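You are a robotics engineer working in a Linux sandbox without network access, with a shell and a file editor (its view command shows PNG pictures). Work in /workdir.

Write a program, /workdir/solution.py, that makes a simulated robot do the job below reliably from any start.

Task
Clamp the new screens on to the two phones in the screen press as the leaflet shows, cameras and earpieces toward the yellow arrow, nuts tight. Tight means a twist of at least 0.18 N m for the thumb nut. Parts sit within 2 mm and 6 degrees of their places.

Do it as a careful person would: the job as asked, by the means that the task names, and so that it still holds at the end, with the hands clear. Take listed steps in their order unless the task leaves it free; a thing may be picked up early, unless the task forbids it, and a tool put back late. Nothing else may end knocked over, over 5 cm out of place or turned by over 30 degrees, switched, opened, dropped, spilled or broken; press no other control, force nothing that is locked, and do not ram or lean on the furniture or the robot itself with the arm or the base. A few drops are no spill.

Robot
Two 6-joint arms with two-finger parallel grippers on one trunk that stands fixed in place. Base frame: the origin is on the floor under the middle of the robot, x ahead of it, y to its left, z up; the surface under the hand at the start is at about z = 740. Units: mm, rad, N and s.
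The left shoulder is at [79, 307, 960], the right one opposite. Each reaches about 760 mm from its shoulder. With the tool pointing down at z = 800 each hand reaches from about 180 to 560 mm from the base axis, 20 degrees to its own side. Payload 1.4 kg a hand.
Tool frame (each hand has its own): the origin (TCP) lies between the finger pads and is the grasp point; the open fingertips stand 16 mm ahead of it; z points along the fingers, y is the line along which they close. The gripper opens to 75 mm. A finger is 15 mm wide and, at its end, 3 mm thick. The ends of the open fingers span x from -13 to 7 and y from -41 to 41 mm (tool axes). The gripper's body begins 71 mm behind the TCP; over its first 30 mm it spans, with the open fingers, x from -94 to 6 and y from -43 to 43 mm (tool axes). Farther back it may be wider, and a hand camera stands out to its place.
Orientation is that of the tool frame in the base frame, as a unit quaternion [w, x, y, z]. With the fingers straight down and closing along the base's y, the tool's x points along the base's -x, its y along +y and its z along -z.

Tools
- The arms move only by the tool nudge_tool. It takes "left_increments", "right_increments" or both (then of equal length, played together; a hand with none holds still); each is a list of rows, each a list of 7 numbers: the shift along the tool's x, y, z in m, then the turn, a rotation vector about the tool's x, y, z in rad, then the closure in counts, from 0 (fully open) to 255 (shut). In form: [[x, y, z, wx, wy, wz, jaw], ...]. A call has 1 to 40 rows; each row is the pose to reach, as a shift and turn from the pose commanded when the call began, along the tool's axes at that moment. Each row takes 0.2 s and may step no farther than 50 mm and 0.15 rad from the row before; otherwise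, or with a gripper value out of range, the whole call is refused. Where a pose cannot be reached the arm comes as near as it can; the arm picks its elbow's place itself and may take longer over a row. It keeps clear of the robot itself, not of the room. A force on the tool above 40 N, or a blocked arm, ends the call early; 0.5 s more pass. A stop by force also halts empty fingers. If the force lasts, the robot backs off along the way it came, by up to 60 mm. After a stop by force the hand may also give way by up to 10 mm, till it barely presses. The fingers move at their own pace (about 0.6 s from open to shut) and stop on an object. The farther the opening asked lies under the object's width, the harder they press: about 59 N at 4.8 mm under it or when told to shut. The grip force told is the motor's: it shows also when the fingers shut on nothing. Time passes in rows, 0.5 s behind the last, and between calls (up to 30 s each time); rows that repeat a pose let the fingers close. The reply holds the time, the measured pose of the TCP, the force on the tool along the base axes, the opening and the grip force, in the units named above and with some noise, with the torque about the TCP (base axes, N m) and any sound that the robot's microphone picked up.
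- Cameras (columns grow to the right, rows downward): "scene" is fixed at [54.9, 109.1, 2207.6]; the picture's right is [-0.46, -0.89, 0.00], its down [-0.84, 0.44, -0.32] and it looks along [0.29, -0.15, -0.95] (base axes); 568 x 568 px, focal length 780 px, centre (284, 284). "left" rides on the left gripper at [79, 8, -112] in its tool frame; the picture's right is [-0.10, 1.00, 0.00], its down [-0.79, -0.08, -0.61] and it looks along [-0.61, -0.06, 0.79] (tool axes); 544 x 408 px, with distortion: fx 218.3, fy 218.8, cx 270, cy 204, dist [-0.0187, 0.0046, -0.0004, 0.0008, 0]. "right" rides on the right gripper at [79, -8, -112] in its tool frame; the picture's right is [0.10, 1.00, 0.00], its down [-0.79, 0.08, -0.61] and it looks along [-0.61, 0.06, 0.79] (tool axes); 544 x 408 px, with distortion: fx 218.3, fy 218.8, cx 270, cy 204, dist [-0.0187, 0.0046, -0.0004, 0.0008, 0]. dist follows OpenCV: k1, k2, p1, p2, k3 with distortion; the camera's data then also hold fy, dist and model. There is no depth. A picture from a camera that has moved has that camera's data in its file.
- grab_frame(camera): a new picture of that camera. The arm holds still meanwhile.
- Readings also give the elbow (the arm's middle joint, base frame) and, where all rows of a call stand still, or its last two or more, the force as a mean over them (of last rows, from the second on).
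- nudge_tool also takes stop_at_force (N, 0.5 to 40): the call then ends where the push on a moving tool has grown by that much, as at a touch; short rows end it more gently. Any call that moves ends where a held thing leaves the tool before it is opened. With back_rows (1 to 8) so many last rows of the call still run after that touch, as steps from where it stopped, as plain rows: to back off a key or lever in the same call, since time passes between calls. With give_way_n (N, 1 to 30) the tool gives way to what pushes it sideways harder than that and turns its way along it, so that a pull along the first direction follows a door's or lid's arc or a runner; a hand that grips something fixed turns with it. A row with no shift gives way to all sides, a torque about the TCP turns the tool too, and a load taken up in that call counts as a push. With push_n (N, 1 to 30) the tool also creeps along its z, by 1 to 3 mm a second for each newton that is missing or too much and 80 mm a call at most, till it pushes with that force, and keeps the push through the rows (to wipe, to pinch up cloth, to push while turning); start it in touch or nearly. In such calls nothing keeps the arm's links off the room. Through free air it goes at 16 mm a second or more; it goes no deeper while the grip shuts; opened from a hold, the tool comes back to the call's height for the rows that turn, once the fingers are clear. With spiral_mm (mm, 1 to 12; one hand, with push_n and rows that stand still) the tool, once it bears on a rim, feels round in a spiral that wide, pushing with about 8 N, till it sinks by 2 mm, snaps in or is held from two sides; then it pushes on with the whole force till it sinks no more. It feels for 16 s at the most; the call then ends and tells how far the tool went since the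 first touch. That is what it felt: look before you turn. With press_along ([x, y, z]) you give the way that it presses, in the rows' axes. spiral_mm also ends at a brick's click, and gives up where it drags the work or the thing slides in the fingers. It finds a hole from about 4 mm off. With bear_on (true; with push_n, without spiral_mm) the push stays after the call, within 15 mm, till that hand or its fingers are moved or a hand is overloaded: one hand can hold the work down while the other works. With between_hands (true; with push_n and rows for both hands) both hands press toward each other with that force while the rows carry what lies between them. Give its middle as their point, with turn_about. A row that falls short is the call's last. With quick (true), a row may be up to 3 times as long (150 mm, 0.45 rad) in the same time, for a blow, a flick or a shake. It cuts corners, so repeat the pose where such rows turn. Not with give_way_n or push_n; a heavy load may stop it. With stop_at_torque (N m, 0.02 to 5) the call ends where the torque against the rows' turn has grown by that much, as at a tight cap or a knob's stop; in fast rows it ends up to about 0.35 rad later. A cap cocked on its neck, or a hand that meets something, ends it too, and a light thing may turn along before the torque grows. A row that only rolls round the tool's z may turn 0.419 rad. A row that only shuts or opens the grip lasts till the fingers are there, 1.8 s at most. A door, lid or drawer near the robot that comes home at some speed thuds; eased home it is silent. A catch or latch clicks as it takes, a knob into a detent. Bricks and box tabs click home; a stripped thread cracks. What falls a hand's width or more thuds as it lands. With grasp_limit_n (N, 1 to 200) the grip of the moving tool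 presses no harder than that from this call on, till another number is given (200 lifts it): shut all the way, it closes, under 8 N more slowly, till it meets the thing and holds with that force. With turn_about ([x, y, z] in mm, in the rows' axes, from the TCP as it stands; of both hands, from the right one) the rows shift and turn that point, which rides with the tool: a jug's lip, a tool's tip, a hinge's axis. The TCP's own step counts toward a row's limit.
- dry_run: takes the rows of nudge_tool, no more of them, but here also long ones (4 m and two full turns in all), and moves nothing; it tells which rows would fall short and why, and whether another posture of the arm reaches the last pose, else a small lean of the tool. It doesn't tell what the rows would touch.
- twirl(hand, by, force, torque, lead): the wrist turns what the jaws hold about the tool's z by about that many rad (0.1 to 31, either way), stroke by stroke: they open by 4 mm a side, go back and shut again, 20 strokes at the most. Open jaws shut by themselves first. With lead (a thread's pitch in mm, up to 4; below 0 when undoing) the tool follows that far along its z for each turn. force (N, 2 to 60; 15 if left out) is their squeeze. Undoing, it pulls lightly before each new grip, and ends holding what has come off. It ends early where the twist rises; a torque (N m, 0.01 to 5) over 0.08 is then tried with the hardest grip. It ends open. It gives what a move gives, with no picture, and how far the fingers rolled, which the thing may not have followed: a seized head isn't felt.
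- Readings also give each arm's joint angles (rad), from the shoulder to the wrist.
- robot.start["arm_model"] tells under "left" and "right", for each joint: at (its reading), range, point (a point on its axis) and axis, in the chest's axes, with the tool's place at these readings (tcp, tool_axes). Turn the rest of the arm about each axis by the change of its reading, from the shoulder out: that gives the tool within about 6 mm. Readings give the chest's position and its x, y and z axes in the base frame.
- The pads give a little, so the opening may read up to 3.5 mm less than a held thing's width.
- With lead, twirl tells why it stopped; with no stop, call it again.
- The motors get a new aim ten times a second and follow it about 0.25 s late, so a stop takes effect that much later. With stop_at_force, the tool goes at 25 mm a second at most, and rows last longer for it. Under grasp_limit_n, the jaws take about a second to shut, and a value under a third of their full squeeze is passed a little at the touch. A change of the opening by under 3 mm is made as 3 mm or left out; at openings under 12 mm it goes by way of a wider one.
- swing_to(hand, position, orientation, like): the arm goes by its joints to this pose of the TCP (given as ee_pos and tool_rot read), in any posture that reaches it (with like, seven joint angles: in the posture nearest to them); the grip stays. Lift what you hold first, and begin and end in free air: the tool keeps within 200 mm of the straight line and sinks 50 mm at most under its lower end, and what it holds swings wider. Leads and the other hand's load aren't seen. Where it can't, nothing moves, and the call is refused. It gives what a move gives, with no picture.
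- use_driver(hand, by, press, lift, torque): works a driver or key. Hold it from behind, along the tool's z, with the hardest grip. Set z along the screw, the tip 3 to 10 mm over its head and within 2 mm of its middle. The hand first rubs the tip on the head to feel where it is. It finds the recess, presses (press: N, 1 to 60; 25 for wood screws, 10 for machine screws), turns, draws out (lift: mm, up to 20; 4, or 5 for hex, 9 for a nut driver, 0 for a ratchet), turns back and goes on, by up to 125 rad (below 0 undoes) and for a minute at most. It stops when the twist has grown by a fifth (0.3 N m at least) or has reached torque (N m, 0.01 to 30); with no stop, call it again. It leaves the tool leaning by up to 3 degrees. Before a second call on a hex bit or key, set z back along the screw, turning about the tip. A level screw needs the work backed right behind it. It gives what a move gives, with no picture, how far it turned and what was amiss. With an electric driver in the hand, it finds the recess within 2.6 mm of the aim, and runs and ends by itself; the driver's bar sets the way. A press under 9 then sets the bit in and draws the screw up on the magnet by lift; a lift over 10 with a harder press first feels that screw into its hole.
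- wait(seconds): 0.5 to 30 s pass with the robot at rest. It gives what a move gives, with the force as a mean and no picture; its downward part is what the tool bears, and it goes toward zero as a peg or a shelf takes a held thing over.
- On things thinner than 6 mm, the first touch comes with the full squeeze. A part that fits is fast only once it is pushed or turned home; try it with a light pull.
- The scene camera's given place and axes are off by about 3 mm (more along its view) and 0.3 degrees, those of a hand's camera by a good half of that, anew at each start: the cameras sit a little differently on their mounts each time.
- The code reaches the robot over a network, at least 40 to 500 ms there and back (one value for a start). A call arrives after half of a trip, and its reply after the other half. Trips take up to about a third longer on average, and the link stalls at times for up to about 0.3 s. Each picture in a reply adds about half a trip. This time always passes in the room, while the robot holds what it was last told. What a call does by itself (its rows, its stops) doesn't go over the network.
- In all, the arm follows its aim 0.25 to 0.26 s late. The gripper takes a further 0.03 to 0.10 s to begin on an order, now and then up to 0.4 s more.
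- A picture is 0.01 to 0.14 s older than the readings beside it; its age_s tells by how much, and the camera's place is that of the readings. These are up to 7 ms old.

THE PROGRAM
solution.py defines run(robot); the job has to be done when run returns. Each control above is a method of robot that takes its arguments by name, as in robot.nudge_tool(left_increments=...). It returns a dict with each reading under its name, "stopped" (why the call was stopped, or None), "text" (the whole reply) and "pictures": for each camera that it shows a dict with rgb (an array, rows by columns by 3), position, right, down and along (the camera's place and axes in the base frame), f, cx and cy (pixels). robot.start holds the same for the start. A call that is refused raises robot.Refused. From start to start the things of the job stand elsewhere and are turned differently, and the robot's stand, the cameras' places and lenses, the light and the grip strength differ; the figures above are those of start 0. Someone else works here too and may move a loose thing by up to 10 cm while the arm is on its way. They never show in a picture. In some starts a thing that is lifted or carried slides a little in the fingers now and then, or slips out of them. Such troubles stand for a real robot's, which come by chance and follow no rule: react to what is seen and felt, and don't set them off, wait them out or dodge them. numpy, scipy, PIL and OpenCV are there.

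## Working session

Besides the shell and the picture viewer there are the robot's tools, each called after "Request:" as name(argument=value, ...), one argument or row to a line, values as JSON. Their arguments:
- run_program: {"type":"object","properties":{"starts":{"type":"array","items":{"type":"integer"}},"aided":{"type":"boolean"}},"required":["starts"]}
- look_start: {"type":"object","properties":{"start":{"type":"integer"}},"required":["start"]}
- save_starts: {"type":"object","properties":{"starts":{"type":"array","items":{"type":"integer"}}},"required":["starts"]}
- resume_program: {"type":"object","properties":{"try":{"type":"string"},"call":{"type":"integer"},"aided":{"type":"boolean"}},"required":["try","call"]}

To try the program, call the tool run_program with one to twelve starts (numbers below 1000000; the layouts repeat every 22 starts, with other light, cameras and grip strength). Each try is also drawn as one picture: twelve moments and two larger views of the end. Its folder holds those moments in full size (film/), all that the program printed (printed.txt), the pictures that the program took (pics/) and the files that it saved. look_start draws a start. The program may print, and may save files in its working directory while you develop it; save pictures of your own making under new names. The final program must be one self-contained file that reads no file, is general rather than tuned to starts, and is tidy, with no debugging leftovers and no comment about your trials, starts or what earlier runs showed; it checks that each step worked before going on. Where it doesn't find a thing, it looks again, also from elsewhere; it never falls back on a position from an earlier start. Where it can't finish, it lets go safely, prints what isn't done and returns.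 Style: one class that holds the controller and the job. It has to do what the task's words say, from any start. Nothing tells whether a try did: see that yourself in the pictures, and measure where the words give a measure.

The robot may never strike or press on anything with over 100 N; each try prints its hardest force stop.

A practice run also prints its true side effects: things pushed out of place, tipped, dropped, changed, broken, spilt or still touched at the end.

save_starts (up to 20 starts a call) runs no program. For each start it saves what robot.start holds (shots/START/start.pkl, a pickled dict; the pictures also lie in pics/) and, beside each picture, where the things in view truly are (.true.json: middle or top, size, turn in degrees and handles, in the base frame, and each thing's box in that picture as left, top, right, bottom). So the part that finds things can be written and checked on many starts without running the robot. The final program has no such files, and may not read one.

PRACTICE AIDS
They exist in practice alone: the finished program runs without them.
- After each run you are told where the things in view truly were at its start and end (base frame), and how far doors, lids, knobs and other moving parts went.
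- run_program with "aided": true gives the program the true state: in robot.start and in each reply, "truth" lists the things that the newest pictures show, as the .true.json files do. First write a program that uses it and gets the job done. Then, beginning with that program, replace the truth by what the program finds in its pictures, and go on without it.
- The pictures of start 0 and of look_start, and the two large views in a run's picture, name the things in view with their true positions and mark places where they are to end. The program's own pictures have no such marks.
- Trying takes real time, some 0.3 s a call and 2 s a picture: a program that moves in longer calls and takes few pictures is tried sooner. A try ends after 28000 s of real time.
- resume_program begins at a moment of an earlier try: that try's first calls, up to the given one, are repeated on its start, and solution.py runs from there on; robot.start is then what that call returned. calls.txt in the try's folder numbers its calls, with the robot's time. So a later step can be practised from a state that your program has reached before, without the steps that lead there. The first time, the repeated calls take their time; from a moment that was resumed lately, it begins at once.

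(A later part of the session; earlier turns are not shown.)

```bash
cd /workdir && cat src/f_nut.py src/d_move.py
```

```text
    # Running the nuts down.

    def nut_grip(self, nut, yaw, lean):
        """The tool's pose around a nut on its post."""
        return self.pose(self.press) @ frame(nut.local[:3, 3] + (0, 0, 1)) @ self.grip_pose(nut, yaw, lean)

    def plan_strokes(self, nut):
        """The arm and lean that turn a nut farthest in one stroke, and the yaws at which that begins and ends."""
        best = SimpleNamespace(merit=-np.inf)
        for arm, lean in itertools.product(self.arms, np.arange(0, 46, 5) * DEG):
            away = self.pose(nut)[:3, 3] - arm.shoulder
            yaws = np.arctan2(away[1], away[0]) - heading(self.pose(self.press)) + np.arange(105, -106, -5) * DEG
            costs = [self.stance_cost(arm, nut, self.pose(nut), inv(self.pose(nut)) @ self.nut_grip(nut, yaw, lean), 10)
                     for yaw in yaws]
            for usable, run in itertools.groupby(zip(costs, yaws), lambda pair: pair[0] < 7):
                run = [yaw for _, yaw in run]
                merit = run[0] - run[-1] - 2.5 * lean
                if usable and len(run) > 8 and merit > best.merit:
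                    best = SimpleNamespace(merit=merit, arm=arm, lean=lean, first=run[0], last=run[-1])
        if best.merit == -np.inf:
            raise RuntimeError("neither arm can turn the nut")
        return best

    def swivel(self, nut, plan, yaw, pitch=0.13, **options):
        """Turns the hand about a nut's post to this yaw, and gives the angle by which it went clockwise."""
        def present():
            across = self.relate(plan.arm.tool, self.press)[0][:2, 1]
            middle = (plan.first + plan.last) / 2
            return middle + np.angle(complex(across[1], -across[0]) * np.exp(-1j * middle))

        before = present()
        yaws = np.linspace(before, yaw, int(abs(yaw - before) / pitch) + 2)[1:]
        self.drive(plan.arm, [self.aim(plan.arm, self.nut_grip(nut, each, plan.lean)) for each in yaws], **options)
        return before - present()

    def nip_up(self, nut, plan, yaw):
        """Goes on from this yaw in small steps, and tells whether the nut comes to hold the full twist at rest."""
        twists = [0.0]
        for yaw in np.arange(yaw - 0.06, plan.last, -0.06):
            self.swivel(nut, plan, yaw, 0.04)
            twists.append(self.reply[f"{plan.arm.name}_moment"][2])
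            self.debug("twist", twists[-1], self.opening(plan.arm), self.reply[f"{plan.arm.name}_grasp_force"])
            if twists[-1] > self.NUT_TORQUE and sum(twists[-2:]) > 1.7 * self.NUT_TORQUE:
                return True
        return False

    def run_down(self, nut, gap=None):
        """Turns a nut stroke by stroke till it is this far over its bar or, with no gap given, till it is tight."""
        def start():
            return self.nut_grip(nut, plan.first, plan.lean)

        def observe():
            if not self.sees_press(self.look(arm, self.press, nut)):
                raise RuntimeError("the press is not where it was")

        if nut.tight:
            return
        plan = self.plan_strokes(nut)
        arm, tolerance = plan.arm, spread(3, 4, 2.5, 3, 3, 6)
        self.use(arm)
        arm.jaw = 85
        self.travel(arm, raised(start(), 25))
        for _ in range(int(75 / (plan.first - plan.last))):
            observe()
            self.debug("nut", nut.local[:3, 3] - (0, 0, BAR_TOP), "off", pack(inv(start()) @ self.pose(arm.tool))[:3])
            if np.abs(pack(inv(start()) @ self.pose(arm.tool)) / tolerance).max() > 1:
                self.servo(arm, arm.tool, start, tolerance, observe)
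            to_go = (nut.local[2, 3] - BAR_TOP - (-9 if gap is None else gap)) * 2 * np.pi / PITCH
            if to_go < 1:
                return
            self.set_jaws(arm, 0, grasp_limit_n=self.NUT_SQUEEZE)
            if not self.grips(arm, nut):
                raise RuntimeError("the fingers missed the nut")
            turned = self.swivel(nut, plan, max(plan.last, plan.first - to_go), stop_at_torque=0.2)
            nut.local[2, 3] = max(nut.local[2, 3] - turned * PITCH / (2 * np.pi), BAR_TOP)
            self.loosen(nut, spread(0.02, 0.02, 0.12, 0.1, 0.1, 0))
            self.debug("stroke", round(turned, 2), self.reply[f"{arm.name}_moment"][2], self.reply["stopped"])
            nut.tight = self.reply["stopped"] and nut.local[2, 3] < BAR_TOP + 1.5 and self.nip_up(nut, plan, plan.first - turned)
            self.set_jaws(arm, 50)
            if nut.tight:
                return
            self.swivel(nut, plan, plan.first)
        raise RuntimeError("the nut does not come tight")

    # The job.

    def sees_press(self, view):
        return any(number == self.press.number or self.nodes[number].parent is self.press for number in view.fits)

    def is_seated(self, thing, seat):
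        """Whether a part sits in its place; if so, the map is told that it rests there."""
        if not thing.found:
            return False
        yaw = heading(self.relate(thing, self.press)[0])
        seat = seat @ spin({"nut": yaw, "phone": 0, "screen": 0}.get(thing.kind, np.pi * round(yaw / np.pi)))
        miss = self.misfit(thing, seat)
        on_posts = thing.kind in ("mould", "bar", "nut")
        highest = miss[2] + np.abs(miss[[4, 3]]) @ thing.size[:2] / 2
        if abs(miss[5]) > 5 * DEG or (np.r_[norm(miss[:2]), abs(miss[2]), highest] > np.r_[2, 1.3, 2.5] + on_posts).any():
            return False
        self.attach(thing, self.press)
        play = 0.3 if on_posts else 99
        self.settle(thing, seat, spread(play, play, 0.2, 0.15, 0.15, play))
        return True

    def free_hands(self):
        """After a mishap: lays back what a hand still holds, and brings the open hands up."""
        for thing in self.things:
            if thing.tumbled and thing.found and thing.parent is self.table:
                self.lose(thing)
        for arm in self.arms:
            thing = arm.held
            if thing is not None and self.grips(arm, thing):
                self.set_down(arm, thing.home)
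            elif thing is not None:
                self.lose(thing)
                arm.held = None
            elif arm.jaw == 255:
                self.set_jaws(arm, self.opening(arm) + 14)
            if not arm.parked:
                self.rise(arm)

    def persist(self, step, tries):
        """Repeats a step till it tells that it has worked."""
        mishap = None
        for _ in range(tries):
            try:
                if mishap:
                    self.free_hands()
                mishap = None
                if step() is not False:
                    return
            except (RuntimeError, self.robot.Refused) as error:
                mishap = error
                print(f"Trying again: {error}.")
                self.debug("TROUBLE", error)
        raise RuntimeError(mishap or "a part does not stay in its place")

    @staticmethod
    def lift_over(thing, seat):
        return POST_TOP + 8 - seat[2, 3] if thing.kind in ("mould", "bar", "nut") else 20

    def advance(self, thing, seat):
        """Takes a part to its seat, or else to a better place on the way; tells whether it sits there."""
        if not thing.found and not self.survey([thing], near=apply(self.pose(self.table), thing.last[:3, 3])):
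            raise LookupError(f"the {thing.name} is nowhere to be seen")
        if self.is_seated(thing, seat):
            return True
        start, goal, lift = self.pose(thing), self.pose(self.press) @ seat, self.lift_over(thing, seat)
        plan = relay = None
        if not thing.tumbled:
            plan = self.plan(thing, start, goal, lift)
            unsure = thing is self.black_screen and self.relate(thing, self.table)[0][2, 3] > PLATE_TOP
            cost = plan.cost if plan and not unsure else np.inf
            relay = cost > 50 and self.plan(thing, start, start, rough=True) and self.plan_relay(thing, goal, lift, cost - 12)
        if thing.tumbled or (thing.kind == "nut" and not plan and not relay):
            thing.tumbled, relay = True, self.plan_tipping(thing)
        if relay:
            self.pick(thing, relay[0])
            self.set_down(relay[0].arm, relay[1])
        elif plan:
            self.pick(thing, plan)
            self.insert(plan.arm, thing, seat @ plan.turn)
        else:
            self.drag(thing, self.plan_drag(thing))
        return self.is_seated(thing, seat)

    def install(self, things, seats):
        """Seats a set of parts, the easiest first; parts that are alike go wherever they go best."""
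        costs = np.zeros((len(things), len(seats)))
        for (i, thing), (j, seat) in itertools.product(enumerate(things), enumerate(seats)):
            plan = self.plan(thing, self.pose(thing), self.pose(self.press) @ seat, self.lift_over(thing, seat))
            way = norm(self.misfit(thing, seat)[:2])
            costs[i, j] = np.inf if thing.name != things[j].name else (plan.cost if plan else 150) + way / 20
        for i, j in sorted(zip(*linear_sum_assignment(costs)), key=lambda pair: costs[pair]):
            self.persist(partial(self.advance, things[i], seats[j]), 12)
            things[i].done = True

    def assemble(self):
        self.persist(partial(self.survey, self.things), 2)
        height, sides = PLATE_TOP + self.moulds[0].size[2], (BAY_Y, -BAY_Y)
        self.install(self.moulds, [frame((0, y, PLATE_TOP)) for y in sides])
        for pair in (self.phones, self.screens, self.pads):
            self.install(pair, [frame((*mould.local[:2, 3], height)) for mould in self.moulds])
            height += pair[0].size[2]
        self.install(self.bars, [frame((0, y, height)) for y in sides])
        self.install(self.nuts, [frame((x, y, THREAD_TOP)) for x in (POST_X, -POST_X) for y in sides])
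        self.clamp()

    def clamp(self):
        """A bar would tip under a single nut, so one waits just over it while the other is tightened."""
        for side in (1, -1):
            near, far = sorted((nut for nut in self.nuts if nut.local[1, 3] * side > 0), key=lambda nut: nut.local[0, 3])
            for nut, gap in ((near, 0.6), (far, None), (near, None)):
                self.persist(partial(self.run_down, nut, gap), 4)

    def run(self):
        try:
            self.assemble()
            print("Both screens are clamped on, and all four nuts are tight.")
        except (RuntimeError, LookupError) as error:
            print(f"Giving up: {error}.")
            print("Not in place:", ", ".join(thing.name for thing in self.things[1:] if not thing.done) or "nothing")
            print("Nuts that are not tight:", sum(not nut.tight for nut in self.nuts))
        for step in (self.free_hands, *[partial(self.park, arm) for arm in self.arms]):
            try:
                step()
            except (RuntimeError, self.robot.Refused) as error:
                print(f"While clearing the hands: {error}.")
    # Moving. A step that goes wrong raises RuntimeError, and the part is tried again.

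    @staticmethod
    def posture(arm, pose):
        """The true joint angles for a pose of the tool."""
        return inverse(ORIGIN, inv(arm.foot.local) @ pose)

    def aim(self, arm, pose):
        """The joint readings at which the tool truly has this pose."""
        joints = true = self.posture(arm, pose @ inv(arm.tool.local))
        for _ in range(2):
            joints = true - self.error_terms(arm, joints) @ arm.errors
        return joints

    def leeway(self, arm, pose):
        """How far the joints stay from their limits at this pose; below zero it is out of reach."""
        true = self.posture(arm, pose)
        if true[2] - STRAIGHT < 0.3:
            return -1.0
        joints = true - self.error_terms(arm, true) @ arm.errors
        return min(true[2] - STRAIGHT - 0.3, (joints - self.JOINT_LOW).min(), (self.JOINT_HIGH - joints).min())

    def within_reach(self, arm, pose):
        """The pose with the fingers tipped outward just as far as the arm needs."""
        swing = self.posture(arm, pose)[0]
        outward = frame(turn=np.array([np.sin(swing), -np.cos(swing), 0]) * DEG)
        tipped = pose
        for _ in range(30):
            if self.leeway(arm, tipped) >= 0:
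                return tipped
            tipped = frame(pose[:3, 3]) @ outward @ frame(-pose[:3, 3]) @ tipped
        return pose

    def anchor(self, arm):
        """Makes the commanded pose known, since all other moves are relative to it."""
        pose = forward(arm.shoulder, np.clip(arm.joints + arm.sag, self.JOINT_LOW, self.JOINT_HIGH))[0]
        x, y, z, w = Rotation.from_matrix(pose[:3, :3]).as_quat()
        self.reply = self.robot.swing_to(hand=arm.name, position=pose[:3, 3].tolist(), orientation=[w, x, y, z])
        arm.command, arm.anchored = pose, True
        self.note_joints(arm, inverse(arm.shoulder, self.read_pose(arm)))

    def send(self, arm, poses, **options):
        """Commands the tool through these poses, one a row."""
        for first in range(0, len(poses), 40):
            batch = poses[first:first + 40]
            steps = [pack(inv(arm.command) @ pose) / (1000, 1000, 1000, 1, 1, 1) for pose in batch]
            rows = [[*step.tolist(), arm.jaw] for step in steps]
            self.reply = self.robot.nudge_tool(**{f"{arm.name}_increments": rows}, **options)
            self.note_joints(arm, inverse(arm.shoulder, self.read_pose(arm)))
            arm.command = batch[-1]
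            if self.reply["stopped"] or ("out of reach" in self.reply["text"] and not np.allclose(steps, 0)):
                for each in self.arms:
                    each.command, each.anchored = forward(each.shoulder, each.joints + each.sag)[0], False
                if "stop_at_torque" in options and "torque" in (self.reply["stopped"] or ""):
                    return
                self.berth += 2 * ("robot's body" in self.reply["text"])
                raise RuntimeError(self.reply["stopped"] or f"the {arm.name} arm fell short")

    def lever(self, arm, joints):
        """How each joint moves the tool's origin and turns the tool, along the base axes."""
        pose, motions = forward(arm.shoulder, joints)
        return adjoint(frame(-pose[:3, 3])) @ motions

    def drive(self, arm, path, pushes=(0, 0, 0), **options):
        """Runs through joint readings, leading each joint by its friction and by what it takes
        for the tool to exert the pushes (one force, or one a row)."""
        commands = [inverse(arm.shoulder, arm.command)]
        way = np.clip((commands[0] - arm.joints - arm.sag) / self.FRICTION, -1, 1)
        goals = np.array(path) + arm.sag + np.array(pushes) @ self.lever(arm, path[-1])[:3] / self.STIFFNESS
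        for goal, step in zip(goals, np.diff([arm.joints, *path], axis=0)):
            way = np.clip(way + step / 0.002, -1, 1)
            commands.append(goal + way * self.FRICTION)
        poses = []
        for before, after in zip(commands, commands[1:]):
            step = pack(inv(forward(arm.shoulder, before)[0]) @ forward(arm.shoulder, after)[0])
            count = int(max(norm(step[:3]) / 47, norm(step[3:]) / 0.14)) + 1
            poses += [forward(arm.shoulder, joints)[0] for joints in np.linspace(before, after, count + 1)[1:]]
        self.send(arm, poses + poses[-1:], **options)
        if arm.held is not None and not self.grips(arm, arm.held):
            raise RuntimeError(f"the {arm.held.name} slipped out")

    def glide(self, arm, pose, pitch=10.0, pushes=(0, 0, 0)):
        """Takes the tool along a straight line, by about pitch mm a row."""
        start = self.pose(arm.tool)
        step = pack(inv(start) @ pose)
        shares = eased(max(norm(step[:3]) / pitch, norm(step[3:]) / 0.06) + 1)
        self.drive(arm, [self.aim(arm, blend(start, pose, share)) for share in shares], pushes)

    def land(self, arm, pose, straight=0.0):
        """Comes down on a pose slowly, and always from the same side, so that friction and play act alike.
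        The last stretch, and straight mm more, is vertical."""
        height = self.pose(arm.tool)[2, 3] - pose[2, 3] - straight
        heights = [*np.arange(height - 6, 14, -8), 11, *np.linspace(11, -straight, 9 + int(straight / 1.4))]
        if straight and height < 2:
            heights.insert(0, 3)
        path = [self.aim(arm, raised(pose, straight + height)) + self.SIDESTEP * np.clip(height / 7 - 0.55, 0, 1)
                for height in heights]
        self.drive(arm, path)
        arm.sag = np.clip(arm.sag + 0.35 * np.clip(path[-1] - arm.joints, -0.015, 0.015), -0.02, 0.02)

    @staticmethod
    def finger_points(opening):
        finger = FINGER_POINTS + (0, opening / 2, 0)
        return np.r_[finger, finger * (1, -1, 1)]

    def headroom(self, arm, pose):
        """How far the hand may sink from this pose on a way across. A load is carried low, so that it can't fall far."""
        points = apply(pose, np.vstack([self.finger_points(self.opening(arm)), BODY_POINTS]))
        if arm.held is None:
            return apply(inv(self.pose(self.table)), points)[:, 2].min() - self.CRUISE
        half = arm.held.size * (0.5, 0.5, 0)
        points = np.r_[points, apply(pose @ arm.held.local, np.r_[lattice(-half, half, 12), arm.held.corners])]
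        room = apply(inv(self.pose(self.table)), points)[:, 2].min() - RISER
        for other in self.things:
            local = apply(inv(self.pose(other)), points)
            for piece in other.pieces if other.found and other is not arm.held else ():
                near = box_distance(local[:, :2], piece.outline.min(0), piece.outline.max(0)) < 12
                room = min(room, np.min(local[near, 2] - piece.top, initial=room))
        return room - 12

    def lifted(self, arm, pose):
        """A pose over this one at which the hand and its load clear everything on the table."""
        for _ in range(2):
            pose = self.within_reach(arm, raised(pose, max(-self.headroom(arm, pose), 0)))
        return pose

    def climb(self, arm, pose):
        """Poses that lead straight up from this one to that height."""
        height = self.lifted(arm, pose)[2, 3] - pose[2, 3]
        return [self.within_reach(arm, raised(pose, height * share)) for share in [0, *eased(height / 11 + 0.5)]]

    def follow(self, arm, poses):
        self.drive(arm, np.clip([self.aim(arm, pose) for pose in poses], self.JOINT_LOW - 0.03, self.JOINT_HIGH + 0.03))

    def rise(self, arm):
        self.follow(arm, self.climb(arm, self.pose(arm.tool)))

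    def travel(self, arm, pose):
        """Goes up, across and down to a pose."""
        if not arm.anchored:
            self.rise(arm)
            self.anchor(arm)
        up, down = self.climb(arm, self.pose(arm.tool)), self.climb(arm, pose)[::-1]
        first, last = self.posture(arm, up[-1]), self.posture(arm, down[0])
        shares = eased(np.abs(last - first).max() / (0.07 if arm.held is None else 0.035) + 1)
        across = [up[-1]] + [self.lifted(arm, arm.foot.local @ forward(ORIGIN, first + share * (last - first))[0])
                             for share in shares]
        places = np.array([pose[:3, 3] for pose in across])
        ramp = (places[:, 2] - np.maximum(norm(places[:, None, :2] - places[:, :2], axis=2) - 8, 0)).max(1)
        across = [self.within_reach(arm, raised(pose, height - pose[2, 3])) for pose, height in zip(across, ramp)]
        self.follow(arm, up[1:] + across + down)

    def park(self, arm):
        if not arm.parked:
            y = max(420 * arm.side, self.wall + 100)
            self.travel(arm, hand_pose((250, y, 960), (y - arm.shoulder[1]) / 240))
            arm.parked = True

    def use(self, arm):
        """Gets the other arm out of this one's way."""
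        for other in self.arms:
            if other is not arm:
                self.park(other)
        arm.parked = False

    def set_jaws(self, arm, opening, **options):
        arm.jaw = int(round(255 * (1 - min(opening, 75) / 75)))
        self.send(arm, [arm.command] * 2, **options)

    def grips(self, arm, thing):
        return (4 if thing.tumbled else thing.size[1] - 5) < self.opening(arm) < thing.size[1] + 2

    def look(self, arm, *things):
        view = self.take_view(arm)
        self.track(view, things)
        return view

    def servo(self, arm, node, goal, tolerance, observe, straight=0.0, give=0.0):
        """Lands and looks, again and again, till a frame on the hand is at goal().
        In the end twice the tolerance will do, and give times more where something may be in the way."""
        sag = arm.sag
        for number in range(18):
            self.land(arm, goal() @ self.relate(arm.tool, node)[0], straight)
            observe()
            error = pack(inv(goal()) @ self.pose(node))
            self.trace_servo(node, error, tolerance)
            late, miss = max(number - 5, 0) / 12, np.abs(error / tolerance).max()
            if miss < 1 + late + give * late**3:
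                arm.sag = arm.sag if miss < 2 else sag
                return
            if number > 4 and norm(error[:3]) > 9:
                break
        arm.sag = sag
        raise RuntimeError(f"the {arm.name} hand did not settle")

    def trace_servo(self, *a):
        pass
```

```bash
cd /workdir && sed -n '/^\[17[0-9]\]/,/^\[232\]/p' runs/039_start1/dev.txt | cut -c1-190 | head -70; cat exp/x8.py
```

```text
[170]    jaws 0 55.5 9.4
[171]       see whiscr:0.98/0 redpho:0.97/0 [ -0.7  -0.3  15.4  -0.2 174.6   0.3]
[172] DROP white screen [  24. -216.   27.]
[172]       drive r 27 want [ 472 -173  217  -59  -59  732] miss [-239   72 -119   53   24 -368] sag [ 0  0 -3  1  0 -1]
[172] HITCH dropped
[172] TROUBLE dropped
[173]       drive r 7 want [   1 -127  -86  213    0    1] miss [ 0 -3  3  2 -1  0] sag [ 0  0 -3  1  0 -1]
[174]       drive r 10 want [  59   83 -316  313  -16 -145] miss [-1  2 -1  1 -4  0] sag [ 0  0 -3  1  0 -1]
[175]       see pre:0.87/1 redmou:0.73/0 redpho:0.88/0 blumou:0.80/0 blupho:0.92/0 
[175]   cand white screen [ 340. -471.    0.] [0. 0. 1.] 1.00 0.76 1
[175]   cand white screen [ 340. -471.    0.] [0. 0. 1.] 1.00 1.00 2
[175]   cand white screen [ 340. -471.   11.] [0. 0. 1.] 1.00 0.75 2
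[175]   cand white screen [ 340. -471.   11.] [0. 0. 1.] 1.00 1.00 3
[175] PICK white screen right lean 0 cost 4 [-0.   0.  16.3] at [ 342.7 -470.9  743.1]
[176]       drive r 13 want [ -93   55  291 -390 -100   51] miss [-1 -1  0 -4  0  0] sag [ 0  0 -3  1  0 -1]
[177]       see whiscr:1.00/0 redmou:0.88/0 pad:1.00/0 redpho:0.98/0 
[177] earpiece [np.float32(-0.1949784), np.float32(0.056865018)]
[178]       drive r 14 want [  -2  107   42 -149   -9    3] miss [ 0 -8 -6 12  1  1] sag [ 0  0 -3  1  0 -1]
[179]       see whiscr:1.00/0 
[179]    servo tool [-0.7 -1.1 -3.7  0.1 -0.   0.1] 4.6
[180]       drive r 10 want [  1   8   6 -13   1   0] miss [  1 -11   4   5  -5   6] sag [ 0  3 -1 -4  0 -1]
[181]       see whiscr:1.00/0 
[181]    servo tool [ 1.1 -0.8 -3.4  0.1  0.1  0.3] 4.3
[182]       drive r 10 want [  2  11  -1 -10   2  -4] miss [-1 -6 -7  9  0  3] sag [ 0  7 -2 -5  2 -3]
[183]       see whiscr:1.00/0 
[183]    servo tool [-1.8 -1.3 -3.4  0.1 -0.2  0.2] 4.3
[184]       drive r 10 want [ 1  7  7 -9  1 -3] miss [ 0 -6 -6 15 -6  3] sag [ 0  9  0 -9  2 -4]
[185]       see whiscr:1.00/0 
[185]    servo tool [ 0.8 -1.5 -3.2  0.3  0.3  0.2] 4.0
[186]       drive r 10 want [  1   7   4 -14   6  -2] miss [ 0 -6 -3 11 -9 -1] sag [  0  11   2 -14   4  -5]
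[187]       see whiscr:1.00/0 
[187]    servo tool [ 0.6 -1.9 -2.9  0.4  0.3 -0.2] 3.7
[188]       drive r 10 want [  1   6   4 -12   8   4] miss [ 1 -6 -3 15 -8  4] sag [  0  13   4 -18   7  -4]
[189]       see whiscr:1.00/0 
[189]    servo tool [ 1.2 -0.7 -3.2  0.3  0.4  0.2] 4.0
[190]       drive r 10 want [ -1   7   3 -16   7  -4] miss [ 1 -7 -1 11 -9  2] sag [  0  15   5 -20  10  -6]
[191]       see whiscr:1.00/0 
[191]    servo tool [ 0.7 -1.  -3.1  0.4  0.3  0. ] 3.8
[192]       drive r 10 want [ -1   7   3 -13   8  -2] miss [ 2 -6 -3 15 -8  0] sag [ -1  18   5 -20  13  -7]
[193]       see whiscr:1.00/0 
[193]    servo tool [ 1.4 -0.6 -3.1  0.3  0.4 -0.1] 3.8
[194]       drive r 10 want [ -1   7   2 -14   7   0] miss [ 1 -8  1 13 -5  2] sag [ -1  20   6 -20  16  -7]
[195]       see whiscr:1.00/0 
[195]    servo tool [ 1.7 -0.4 -3.2  0.2  0.5  0. ] 4.0
[196]       drive r 10 want [ -1   7   2 -16   6  -3] miss [ 2 -8 -1 16 -8  3] sag [ -2  20   6 -20  18  -7]
[197]       see whiscr:1.00/0 
[197]    servo tool [ 1.9 -0.4 -3.2  0.3  0.5 -0. ] 4.0
[198]       drive r 10 want [ -2   7   1 -16   8  -2] miss [ 2 -9  1 14 -6  2] sag [ -2  20   6 -20  20  -8]
[199]       see whiscr:1.00/0 
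[199]    servo tool [ 1.9 -0.4 -3.2  0.3  0.5  0. ] 4.0
[200]       drive r 10 want [ -2   7   1 -16   8  -3] miss [ 2 -7 -1 18 -8 -1] sag [ -3  20   6 -20  20  -9]
[201]       see whiscr:1.00/0 
[201]    servo tool [ 2.2 -0.3 -3.3  0.2  0.6 -0.2] 4.1
[202]       drive r 10 want [ -2   7   2 -18   7   0] miss [ 0 -7 -2 19 -4  2] sag [ -4  20   6 -20  20  -9]
[203]       see whiscr:1.00/0 
[203]    servo tool [ 2.2 -0.3 -3.3  0.1  0.6 -0. ] 4.2
[204]       drive r 10 want [ -1   7   2 -19   5  -1] miss [-1 -6 -4 20 -3  2] sag [ -4  20   7 -20  20 -10]
[205]       see whiscr:1.00/0 
[205]    servo tool [ 2.1 -0.4 -3.4 -0.   0.6  0.1] 4.3
[206]       drive r 10 want [  1   7   3 -20   3  -2] miss [ 2 -7 -4 21 -5 -3] sag [ -4  20   9 -20  20 -10]
[207]       see whiscr:1.00/0 
[207]    servo tool [ 2.3 -0.4 -3.4  0.   0.6 -0.2] 4.2
[208]       drive r 10 want [  0   7   3 -20   4   3] miss [ 1 -7 -2 18 -5  3] sag [ -4  20  10 -20  20  -9]
[209]       see whiscr:1.00/0 
[209]    servo tool [ 2.2 -0.4 -3.4  0.1  0.6  0. ] 4.3
[210]       drive r 10 want [ -1   7   3 -20   6  -2] miss [ 1 -7 -2 19 -5  2] sag [ -4  20  10 -20  20 -10]
[211]       see whiscr:1.00/0 
[211]    servo tool [ 2.3 -0.5 -3.5  0.1  0.6 -0. ] 4.3
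[212]    jaws 0 58.5 7.2
[212] TROUBLE the fingers missed the white screen
SEED, EARLY, G = 1, 0.7, SimpleNamespace(rng=None, seen={}, due=False)
class Dev(Dev):
    def hold(s, arm, t):
        super().hold(arm, t); n = G.seen[t.number] = G.seen.get(t.number, 0) + 1
        G.due = n == 1 and G.rng.random() < {'nut': 0.5, 'bar': 0.15}.get(t.kind, 0.45)
    def send(s, arm, poses, **k):
        if G.due and arm.held is not None and len(poses) > 9:
            G.due = False; r = int(G.rng.integers(5, min(len(poses), 26)))
            rest = (poses[r:] + poses[-1:] * 3)[:3]; poses = poses[:r]
            if len(poses) > 36: super().send(arm, poses[:-20]); poses = poses[-20:]
            wide = int(255 * (1 - (s.opening(arm) + 6) / 75))
            rows = [[*(pack(inv(arm.command) @ p) / (1000, 1000, 1000, 1, 1, 1)).tolist(), 255 if i < len(poses) else wide] for i, p in enumerate(poses + rest)]
            s.reply = s.robot.nudge_tool(**{arm.name + '_increments': rows}); arm.command = rest[-1]
            s.note_joints(arm, inverse(arm.shoulder, s.read_pose(arm)))
            s.say('DROP', arm.held.name, s.relate(arm.held, s.press)[0][:3, 3].round())
            raise RuntimeError('dropped')
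        super().send(arm, poses, **k)
    def clamp(s): pass
def script(job):
    G.rng = np.random.default_rng(int(abs(sum(job.robot.start['right_ee_pos']) * 1000)) + SEED); G.early = G.rng.random() < EARLY; G.seen = {}
    import io, contextlib
    out = io.StringIO()
    with contextlib.redirect_stdout(out): job.run()
    print(*[l for l in out.getvalue().splitlines() if l.startswith(('Giving', 'Both'))])
def run(robot): devrun(robot, script)
```

```bash
cd /workdir && python3 exp/ov.py 039_start1:177,211 && cat src/c_see.py
```

```text
    # Seeing.

    def take_view(self, arm):
        picture = self.robot.grab_frame(camera=arm.name)["pictures"][arm.name]
        camera = self.camera_pose(picture)
        if len(arm.mounts) < 30:
            arm.mounts.append(inv(self.read_pose(arm)) @ camera)
        self.note_joints(arm, inverse(arm.shoulder, camera @ inv(np.mean(arm.mounts, 0))))
        rgb = np.asarray(picture["rgb"], np.float32)
        if arm.gains is None:
            red, blue = rgb[..., 0] / (rgb[..., 1] + 1), rgb[..., 2] / (rgb[..., 1] + 1)
            wood = rgb[(red > 1.17) & (red < 1.75) & (blue > 0.4) & (blue < 0.8) & (rgb[..., 1] > 45)]
            arm.gains = WOOD / np.median(wood, 0) if len(wood) > 2000 else None
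        if arm.gains is not None:
            rgb = rgb * arm.gains.astype(np.float32)
        smooth = cv2.GaussianBlur(rgb, (0, 0), 0.6)
        logs = np.log(smooth + 6)
        tints = np.dstack([logs[..., 0] - logs[..., 1], logs[..., 2] - logs[..., 1], np.log(smooth.mean(2) + 2) / 4])
        return SimpleNamespace(arm=arm, picture=picture, light=(rgb / 255) ** 2.2, tints=tints,
                               free=self.free_pixels(arm, picture), fits={})

    def free_pixels(self, arm, picture):
        """Marks the pixels that neither the gripper nor the platform covers."""
        tool = inv(arm.camera.local)
        free = np.zeros(picture["rgb"].shape[:2], np.uint8)
        free[1:-1, 1:-1] = 1
        for side in (1, -1):
            finger = (FINGER + (0, self.opening(arm) / 2, 0)) * (1, side, 1)
            fill(free, hull(project(picture, apply(tool, finger))), 0)
        a, b = project(picture, apply(tool, RACK))
        a, b = 3 * a - 2 * b, 3 * b - 2 * a
        fill(free, np.array([a, b, b + (0, 999), a + (0, 999)]), 0)
        platform = apply(inv(self.pose(arm.camera)), PLATFORM_POINTS)
        platform = platform[platform[:, 2] > 15]
        if len(platform) > 2:
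            fill(free, hull(project(picture, platform)), 0)
        return cv2.erode(free, np.ones((7, 7), np.uint8))

    def draw_labels(self, view):
        """Paints the known pieces from the lowest up; gives their numbers as a picture, and the pieces."""
        def level(entry):
            _, piece, pose = entry
            if is_upright(pose):
                return pose[2, 3] + piece.top
            return pose[2, 3] + 15 + piece.corners.mean(0)[1:] @ inv(camera @ pose)[1:3, 3] / 1e4

        camera = inv(self.pose(view.arm.camera))
        poses = [(thing, self.pose(thing)) for thing in self.things if thing.found]
        order = sorted(((thing, piece, pose) for thing, pose in poses for piece in thing.pieces), key=level)
        labels = np.zeros(view.free.shape, np.uint8)
        for number, (_, piece, pose) in enumerate(order, 1):
            points = apply(camera @ pose, np.r_[piece.corners, piece.points, piece.points - (0, 0, piece.top - piece.bottom)])
            points = points[points[:, 2] > 15]
            if len(points) > 2:
                fill(labels, hull(project(view.picture, points)), number)
        return labels, order

    @staticmethod
    def trace(view, pose, points, along):
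        """Pixels of edge points, and the outward direction at each."""
        pixels = project(view.picture, apply(pose, points))
        tangent = project(view.picture, apply(pose, points + 0.05 * along)) - pixels
        return pixels, tangent[:, ::-1] * (-1, 1) / (norm(tangent, axis=1, keepdims=True) + 1e-12)

    def visible_edges(self, view, thing, drawing):
        """The edge points of a thing that should show, and their share of its outline.
        Where a thing rests on something, its lower edges are lost in shadow."""
        labels, order = drawing
        pose = self.relate(thing, view.arm.camera)[0]
        eye = inv(pose)[:3, 3]
        colours = np.array([""] + [piece.colour or "" for _, piece, _ in order])
        foreign = np.array([False] + [owner is not thing for owner, _, _ in order])
        thin, bulky = thing.kind == "screen", thing.kind == "nut" or not is_upright(self.pose(thing))
        gloss = 0.3 if thing.kind in ("screen", "bar", "nut") and thing.known else 0.1
        rows, shown = [], []
        for number, (owner, piece, _) in enumerate(order, 1):
            if owner is not thing or piece.colour is None:
                continue
            points, along = contours(piece, eye)
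            rim, other_rim, line = np.minimum(np.arange(len(points)) // len(piece.points), 2) == [[0], [1], [2]]
            pixels, out = self.trace(view, pose, points, along)
            wall = np.resize(((pixels[other_rim] - pixels[rim]) * out[rim]).sum(1), len(points))
            steep = np.abs(eye[2] - points[:, 2]) / norm(eye - points, axis=1)
            inner, outer = (sample(labels, pixels + step * out, cv2.INTER_NEAREST) for step in (-1.5, 2))
            free = (sample(view.free, pixels, cv2.INTER_NEAREST) > 0) & (apply(pose, points)[:, 2] > 25)
            shown += list((free & ~(foreign[inner] & (inner > number)))[rim])
            blends = (colours[outer] == piece.colour) & (outer != number) & (not piece.hole)
            crease = rim & (wall > 2.2)
            afloat = thin or bulky or (thing is view.arm.held and piece is thing.pieces[0])
            seen = crease | rim & (steep > 0.1) & ((wall <= 0) | (not thin))
            seen |= other_rim & afloat & (wall > (0 if thin else 2.2)) | line & bulky & (steep < 0.85)
            seen &= free & (inner <= number) & (outer <= number) & (crease | ~blends)
            noise = np.select([crease, rim], [2.5 if thin or thing is self.press else 1.2, 1 + 2 * np.maximum(wall - 0.2, 0)], 1.5)
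            noise *= piece.noise
            trust = np.where(crease | other_rim & (not thin), 0.3, 1) / noise
            beyond = np.where(crease, 1, 0 if piece.hole else -1)
            sheen = gloss + (0.8 - gloss) * ((1 - steep) ** 2 * ~line)[:, None]
            bounds = np.tile(limits(piece.colour), (len(points), 1, 1))
            rows.append([values[seen] for values in (points, along, noise, trust, beyond, sheen, bounds)])
        names = ("points", "along", "noise", "trust", "beyond", "sheen", "bounds")
        return SimpleNamespace(**{name: np.concatenate(values) for name, values in zip(names, zip(*rows))}), np.mean(shown)

    @staticmethod
    def edge_score(edges, light_in, light_out, like_in, like_out):
        """How well pairs of pixels on either side of a line suit each edge point; colours pale at low angles."""
        beyond = edges.beyond[:, None]
        outside = np.where(beyond > 0, 0.3 + 0.7 * like_out, np.where(beyond < 0, 1 - 0.55 * like_out, 0.8))
        return contrast(light_in, light_out) * (edges.sheen + (1 - edges.sheen) * like_in) * outside

    def best_shift(self, view, edges, pose, reach):
        """Slides the whole outline over the picture; gives the edge points where it suits best."""
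        pixels, out = self.trace(view, pose, edges.points, edges.along)
        steps = np.arange(-(reach // 2), reach // 2 + 1) * 2.0
        shifts = np.stack(np.meshgrid(steps, steps), -1).reshape(-1, 2)
        few = slice(None, None, 1 + len(pixels) // 90)
        some = select(edges, few)
        sides = [(pixels + step * out)[few, None] + shifts for step in (-1.7, 1.7)]
        score = self.edge_score(some, *[sample(view.light, at) for at in sides],
                                *[belongs(sample(view.tints, at), some.bounds[:, None]) for at in sides])
        score = np.where(sample(view.free, sides[0], cv2.INTER_NEAREST) > 0, score, 0.2)
        best = shifts[np.argmax(score.mean(0) * (1 - 0.1 * (norm(shifts, axis=1) / reach) ** 2))]
        return pixels + best, out, np.ones(len(pixels))

    def match_edges(self, view, edges, pose, reach):
        """Seeks each edge point's edge along its normal, to a fraction of a pixel."""
        pixels, out = self.trace(view, pose, edges.points, edges.along)
        steps = np.arange(-reach - 2, reach + 2.1, 0.5)
        line = pixels[:, None] + steps[:, None] * out[:, None]
        lines = [line + out[:, None, ::-1] * (aside, -aside) for aside in (-1.2, 0, 1.2)]
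        light = sum(sample(view.light, line, cv2.INTER_CUBIC) for line in lines) / 3
        like = belongs(sum(sample(view.tints, line) for line in lines) / 3, edges.bounds[:, None])
        slope = norm(light[:, 4:] + light[:, 3:-1] - light[:, 1:-3] - light[:, :-4], axis=2)
        before, here, after = slope[:, 1:-3], slope[:, 2:-2], slope[:, 3:-1]
        score = self.edge_score(edges, light[:, 1:-7], light[:, 7:-1], like[:, 1:-7], like[:, 7:-1])
        score *= (here >= before) & (here >= after) & (here >= slope[:, :-4]) & (here >= slope[:, 4:])
        at = np.arange(len(pixels)), np.argmax(score * np.exp(-0.7 * (steps[4:-4] / reach) ** 2), 1)
        bend = np.minimum(before[at] - 2 * here[at] + after[at], -1e-9)
        offset = steps[4:-4][at[1]] + np.clip(0.25 * (before[at] - after[at]) / bend, -0.3, 0.3)
        found = pixels + offset[:, None] * out
        return found, out, score[at] * sample(view.free, found, cv2.INTER_NEAREST)

    def fit(self, view, edges, start, prior):
        """Fits a pose to the edges. A seventh unknown lets all edges seem a little swollen."""
        def misses(pose, found, out):
            points = apply(pose, edges.points)
            ray = points[:, :2] / points[:, 2:]
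            push = np.c_[out, -(out * ray).sum(1)] * view.picture["f"] / points[:, 2:] @ pose[:3, :3]
            return (((found - project(view.picture, points)) * out).sum(1),
                    np.c_[push, np.cross(edges.points, push), np.ones(len(push))])

        slopes = misses(start, *self.trace(view, start, edges.points, edges.along))[1][:, :6]
        doubt = np.sqrt(np.median(((slopes @ prior) * slopes).sum(1)))
        stiffness = np.diag(np.full(7, 1 / 0.15**2))
        stiffness[:6, :6] = inv(prior)
        state = np.zeros(7)
        for reach in (None, 7, 4, 2.5, 1.5, 1.5) if doubt > 1.3 else (3, 2, 1.5, 1.5):
            pose = start @ unpack(state[:6])
            found, out, score = (self.match_edges(view, edges, pose, reach) if reach
                                 else self.best_shift(view, edges, pose, np.clip(2.5 * doubt, 6, 30)))
            good, scale = score > 0.15, (reach or 12) / 4 * edges.noise
            for _ in range(3):
                miss, slopes = misses(start @ unpack(state[:6]), found, out)
                miss -= state[6]
                weights = good / (scale**2 + miss**2) / (1 + len(miss) / 100)
                information = slopes.T @ (slopes * weights[:, None])
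                pull = slopes.T @ (weights * miss) + information @ state
                state = solve(information + stiffness, pull)
        good &= np.abs(miss) < edges.noise * np.clip(start[2, 3] / 300, 0.75, 1)
        swell = information[:6, 6] / (information[6, 6] + stiffness[6, 6])
        return SimpleNamespace(information=information[:6, :6] - np.outer(swell, information[6, :6]),
                               pull=pull[:6] - swell * pull[6], step=state[:6],
                               quality=np.average(good, weights=edges.trust),
                               clarity=np.average(good * score, weights=edges.trust))

    def measure(self, view, thing, drawing, slack):
        """Fits a thing where the map has it, and with more slack if that suits the picture better."""
        edges, share = self.visible_edges(view, thing, drawing)
        if len(edges.points) < 15 or share < 0.15:
            return None
        start, jacobian = self.relate(thing, view.arm.camera)
        tight = jacobian @ self.cov @ jacobian.T
        loose = tight + np.diag(np.square(slack))
        fit = self.fit(view, edges, start, tight + np.diag(np.square(slack / 6)))
        if fit.quality < 0.9 and slack.any():
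            other = self.fit(view, edges, start, loose)
            fit = other if other.quality > fit.quality + 0.08 else fit
        gains = [fit.pull @ cov @ solve(np.eye(6) + fit.information @ cov, fit.pull) for cov in (loose, tight)]
        fit.share, fit.moved, fit.strain = share, gains[0] - gains[1] > 20, fit.step @ solve(loose, fit.step)
        return fit

    def regain(self, view, thing, fit, slack):
        """Tries a thing farther along its length and, in the fingers, tipped; leaves it where it shows most clearly."""
        start = best = thing.local
        pitches = (0, -7, 7, -14, 14) if thing is view.arm.held else (0,)
        for shift, pitch in itertools.product((0, -3, 3, -6, 6, -12, 12, -18, 18), pitches):
            thing.local = start @ frame((shift, 0, 0), (0, pitch * DEG, 0))
            other = self.measure(view, thing, self.draw_labels(view), np.r_[3, slack[1:]])
            if other and other.quality > 0.7 and other.strain < 20 and other.share > 0.4 and other.clarity > fit.clarity + 0.03:
                fit, best, other.moved = other, thing.local, True
        thing.local = best
        return fit

    def track(self, view, first=()):
        """Refits the known things that are in view. If one seems to have moved, the arm's readings are doubted first."""
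        cov, poses, errors = self.cov.copy(), [node.local for node in self.nodes], [arm.errors for arm in self.arms]
        self.refit(view, first)
        if any(fit.moved and self.nodes[number] is not view.arm.held for number, fit in view.fits.items()):
            self.cov, view.fits = cov, {}
            for node, local in zip(self.nodes, poses):
                node.local = local
            for arm, error in zip(self.arms, errors):
                arm.errors = error
            self.loosen(view.arm.tool, 3 * self.ARM_ERROR)
            self.refit(view, first)

    def refit(self, view, first):
        """Fits the given things and the nearest others, and takes the fits into the map.
        The black screen hardly shows against the press, and the rim of its display can pass for its edge,
        as one face of a mould's thin walls can for the other."""
        arm, drawing = view.arm, self.draw_labels(view)
        eye = self.pose(arm.tool)[:3, 3]
        others = sorted((thing for thing in self.things if thing.found and thing not in first),
                        key=lambda thing: norm(self.pose(thing)[:3, 3] - eye) - thing.size[:2].sum())
        for thing in [*first, *others]:
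            if len(view.fits) >= len(first) + 5:
                break
            slack = self.GRIP_SLACK if thing is arm.held else self.TABLE_SLACK
            if thing.tumbled or (thing is arm.held and thing.kind == "nut"):
                slack = self.FREE_SLACK
            fit = self.measure(view, thing, drawing, slack)
            if fit is None:
                continue
            doubtful, least = fit.quality < (0.86 if thing.kind == "mould" else 0.62), 0.55
            if thing is self.black_screen:
                doubtful = thing.parent is self.table
                least = 0.7 if thing is arm.held else 0.55 if doubtful else 0.45
            if doubtful and thing in first and thing is not self.press and not thing.done:
                fit = self.regain(view, thing, fit, slack)
            if fit.quality < least or fit.strain > 45 or (fit.moved and fit.share < 0.4):
                continue
            view.fits[thing.number] = fit
            if fit.moved and thing.done and thing not in first:
                continue
            self.loosen(thing, slack if fit.moved and not thing.done else slack / 40)
            self.fuse(thing, arm.camera, fit.information, fit.pull)
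            if fit.moved or norm(fit.step[:3]) > 1:
                drawing = self.draw_labels(view)

    def fit_fingers(self, view):
        """Measures where the camera sits on the hand from the outline of the open fingers."""
        arm, points, along = view.arm, [], []
        for side, (a, b, count) in itertools.product((1, -1), FINGER_LINES):
            a, b = (FINGER[[a, b]] + (0, self.opening(arm) / 2, 0)) * (1, side, 1)
            points += [a + (b - a) * share for share in np.linspace(0.1, 0.9, count)]
            along += [side * (a - b) / norm(a - b)] * count
        ones = np.ones(len(points))
        edges = SimpleNamespace(points=np.array(points), along=np.array(along), noise=1.5 * ones, trust=ones,
                                beyond=-ones, sheen=0.1 * ones[:, None], bounds=limits("black") * ones[:, None, None])
        whole = SimpleNamespace(**{**vars(view), "free": np.ones_like(view.free)})
        start, jacobian = self.relate(arm.tool, arm.camera)
        fit = self.fit(whole, edges, start, jacobian @ self.cov @ jacobian.T + np.diag([1, 1, 1, 0, 0, 0]))
        if fit.quality > 0.6:
            self.fuse(arm.tool, arm.camera, fit.information, fit.pull)
            view.free = self.free_pixels(arm, view.picture)
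        return fit

    def candidates(self, view, thing, rest):
        """Poses on the table at which the thing's colours, seen from above, suit the picture."""
        cell, half = 3.0, int(norm(thing.size[:2]) / 6) + 5
        ground = np.stack(np.meshgrid(np.arange(100, 820, cell), np.arange(-720, 600, cell), rest + thing.size[2]), -1)
        ground = ground[:, :, 0]
        points = apply(self.relate(self.table, view.arm.camera)[0], ground)
        pixels = project(view.picture, points)
        seen = (sample(view.free, pixels, cv2.INTER_NEAREST) > 0) & (points[..., 2] > 25)
        seen &= norm(points, axis=2) < 560
        if not seen.any():
            return []
        window = np.ix_(seen.any(1), seen.any(0))
        ground, seen, tints = ground[window], seen[window], sample(view.tints, pixels[window])
        colours = sorted({piece.colour for piece in thing.pieces} - {None, "slate", "cream"})
        maps = [np.where(seen, belongs(tints, limits(colour)), 0.3).astype(np.float32) for colour in colours]
        yaws = np.arange(0, {"nut": 1, "press": 360, "phone": 360}.get(thing.kind, 180), 6) * DEG
        scores = np.zeros((len(yaws), *seen.shape), np.float32)
        for score, yaw in zip(scores, yaws):
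            plan = np.zeros((2 * half + 1,) * 2, np.uint8)
            for piece in thing.pieces:
                if piece.colour in colours:
                    fill(plan, piece.outline @ spin(yaw)[:2, :2].T / cell + half, colours.index(piece.colour) + 1)
            areas = [(plan == number + 1).astype(np.float32) for number in range(len(colours))]
            rings = [cv2.dilate(area, np.ones((5, 5))) - area for area in areas]
            suits = [cv2.filter2D(like, -1, area / max(area.sum(), 1) - ring / max(ring.sum(), 1))
                     for area, ring, like in zip(areas, rings, maps)]
            weights = np.sqrt([area.sum() for area in areas])
            score += np.minimum(np.average(suits, 0, weights), suits[weights.argmax()] + 0.05)
        best, poses = scores.max(0) * (np.abs(ground[..., :2]) > PLATFORM[1, :2] + 12).any(2), []
        while len(poses) < 6 and best.max() > 0.35:
            at = np.unravel_index(best.argmax(), best.shape)
            poses.append(frame((*ground[at][:2], rest), (0, 0, yaws[scores[:, at[0], at[1]].argmax()])))
            best[norm(ground - ground[at], axis=2) < 0.8 * thing.size[1]] = 0
        return poses + [pose @ spin(np.pi) for pose in poses if thing.name == "white screen"]

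    def owner(self, view, drawing, point):
        """The known thing that the picture shows at this point over the table, if any."""
        labels, order = drawing
        pixel = project(view.picture, apply(self.relate(self.table, view.arm.camera)[0], [point]))
        number = sample(labels, pixel, cv2.INTER_NEAREST)[0]
        return order[number - 1][0] if number else None

    def may_tumble_to(self, view, thing, pose):
        """Only a nut rolls far from where it was lost, and it takes a near view to tell it from other yellow things."""
        if thing.kind == "nut":
            return norm((self.relate(self.table, view.arm.camera)[0] @ pose)[:3, 3]) < 420
        return norm((pose - thing.last)[:2, 3]) < 110

    def rolled_candidates(self, view, thing, rest):
        """The same for a thing that leans, or lies on its side or its back."""
        for roll, count in self.TUMBLES.get(thing.kind, ()):
            attitude = frame(turn=(roll * DEG, 0, 0)) @ frame(-thing.middle)
            middle = rest - apply(attitude, thing.corners)[:, 2].min()
            for pose in self.candidates(view, thing, middle - thing.size[2]):
                for number in range(count) if self.may_tumble_to(view, thing, pose) else ():
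                    yield raised(pose, thing.size[2]) @ spin(2 * np.pi * number / count) @ attitude

    def guesses(self, view, thing):
        """Sets of poses at which to try a thing, each pose with its spread, the likeliest set first.
        One that was lost may have stayed, been moved, or fallen over or on top of others."""
        def possible(pose):
            owner = self.owner(view, drawing, apply(pose, thing.size * (0, 0, 1)))
            return owner is None or (thing.last is not None and owner.kind != thing.kind)

        drawing, tilt = self.draw_labels(view), 2 if thing.kind == "nut" else 7
        if thing.last is None:
            yield [(pose, spread(6, 6, 0.3, 0.2, 0.2, 4)) for pose in self.candidates(view, thing, thing.rest) if possible(pose)]
            return
        if thing is self.black_screen and thing.last[2, 3] > PLATE_TOP:
            yield [(thing.last, spread(2, 2, 1, 1, 1, 2))]
        low, high = (0, RISER), (24, 36, 48, 60)
        for rests in [low + high] if thing.kind in self.TUMBLES else [low, high]:
            guesses = [(thing.last, spread(2, 2, 1, tilt, tilt, 2))]
            for rest in rests:
                poses = [(pose, spread(6, 6, 5, tilt, tilt, 4)) for pose in self.candidates(view, thing, rest)]
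                poses += [(pose, spread(6, 6, 6, 10, 10, 4)) for pose in self.rolled_candidates(view, thing, rest)]
                guesses += [guess for guess in poses if rest in low or not self.fits_at(thing, self.pose(self.table) @ guess[0])]
            yield [guess for guess in guesses if possible(guess[0])]

    def coverage(self, view, thing):
        """The share of a thing's pixels that have its colour."""
        labels, order = self.draw_labels(view)
        own = np.array([False] + [owner is thing for owner, _, _ in order])[labels] & (view.free > 0)
        return belongs(view.tints[own], limits(thing.pieces[0].colour)).sum() / (own.sum() + 1)

    def credit(self, view, thing, fit):
        """How far a fit that a search has ended in may be believed; zero if not at all."""
        least = {"bar": 0.85, "nut": 0.76}.get(thing.kind, 0.66)
        if fit.share < 0.5 or fit.quality < (least if fit.share > 0.72 else 0.9) or fit.strain > 30:
            return 0
        credit = fit.quality - fit.strain / 200
        if thing.last is not None:
            credit -= norm((thing.local - thing.last)[:2, 3]) / 3000
        if not thing.tumbled:
            return credit
        if fit.quality < 0.8 or not self.may_tumble_to(view, thing, thing.local) or self.coverage(view, thing) < 0.72:
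            return 0
        return credit - (0.14 if thing.kind == "mould" and thing.local[2, 2] < -0.5 else 0.06)

    def search(self, view, thing):
        """Seeks a thing anywhere in a view, and puts it on the map if its outline fits."""
        def suppose(pose, sigmas):
            thing.parent, thing.local, thing.found = self.table, pose, True
            self.loosen(thing, sigmas, keep=0)

        for guesses in self.guesses(view, thing):
            best = (0, None, None, False)
            for guess in guesses:
                suppose(*guess)
                fit = self.measure(view, thing, self.draw_labels(view), np.zeros(6))
                if fit:
                    thing.local = thing.local @ unpack(fit.step)
                    _, roll, level = thing.local[2, :3]
                    thing.tumbled = thing.kind in self.TUMBLES and (abs(roll) > 0.37 or level < 0.97 * (thing.kind == "nut"))
                    best = max(best, (self.credit(view, thing, fit), fit, guess, thing.tumbled), key=lambda trial: trial[0])
                self.debug("candidate", thing, guess[0], fit)
            _, fit, guess, thing.tumbled = best
            thing.found = False
            if fit:
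                suppose(*guess)
                self.loosen(thing, spread(150, 150, 0, 0, 0, 40) * is_upright(thing.local))
                self.fuse(thing, view.arm.camera, fit.information, fit.pull)
                view.fits[thing.number], thing.known = fit, True
                return

    def debug(self, *a):
        pass
```

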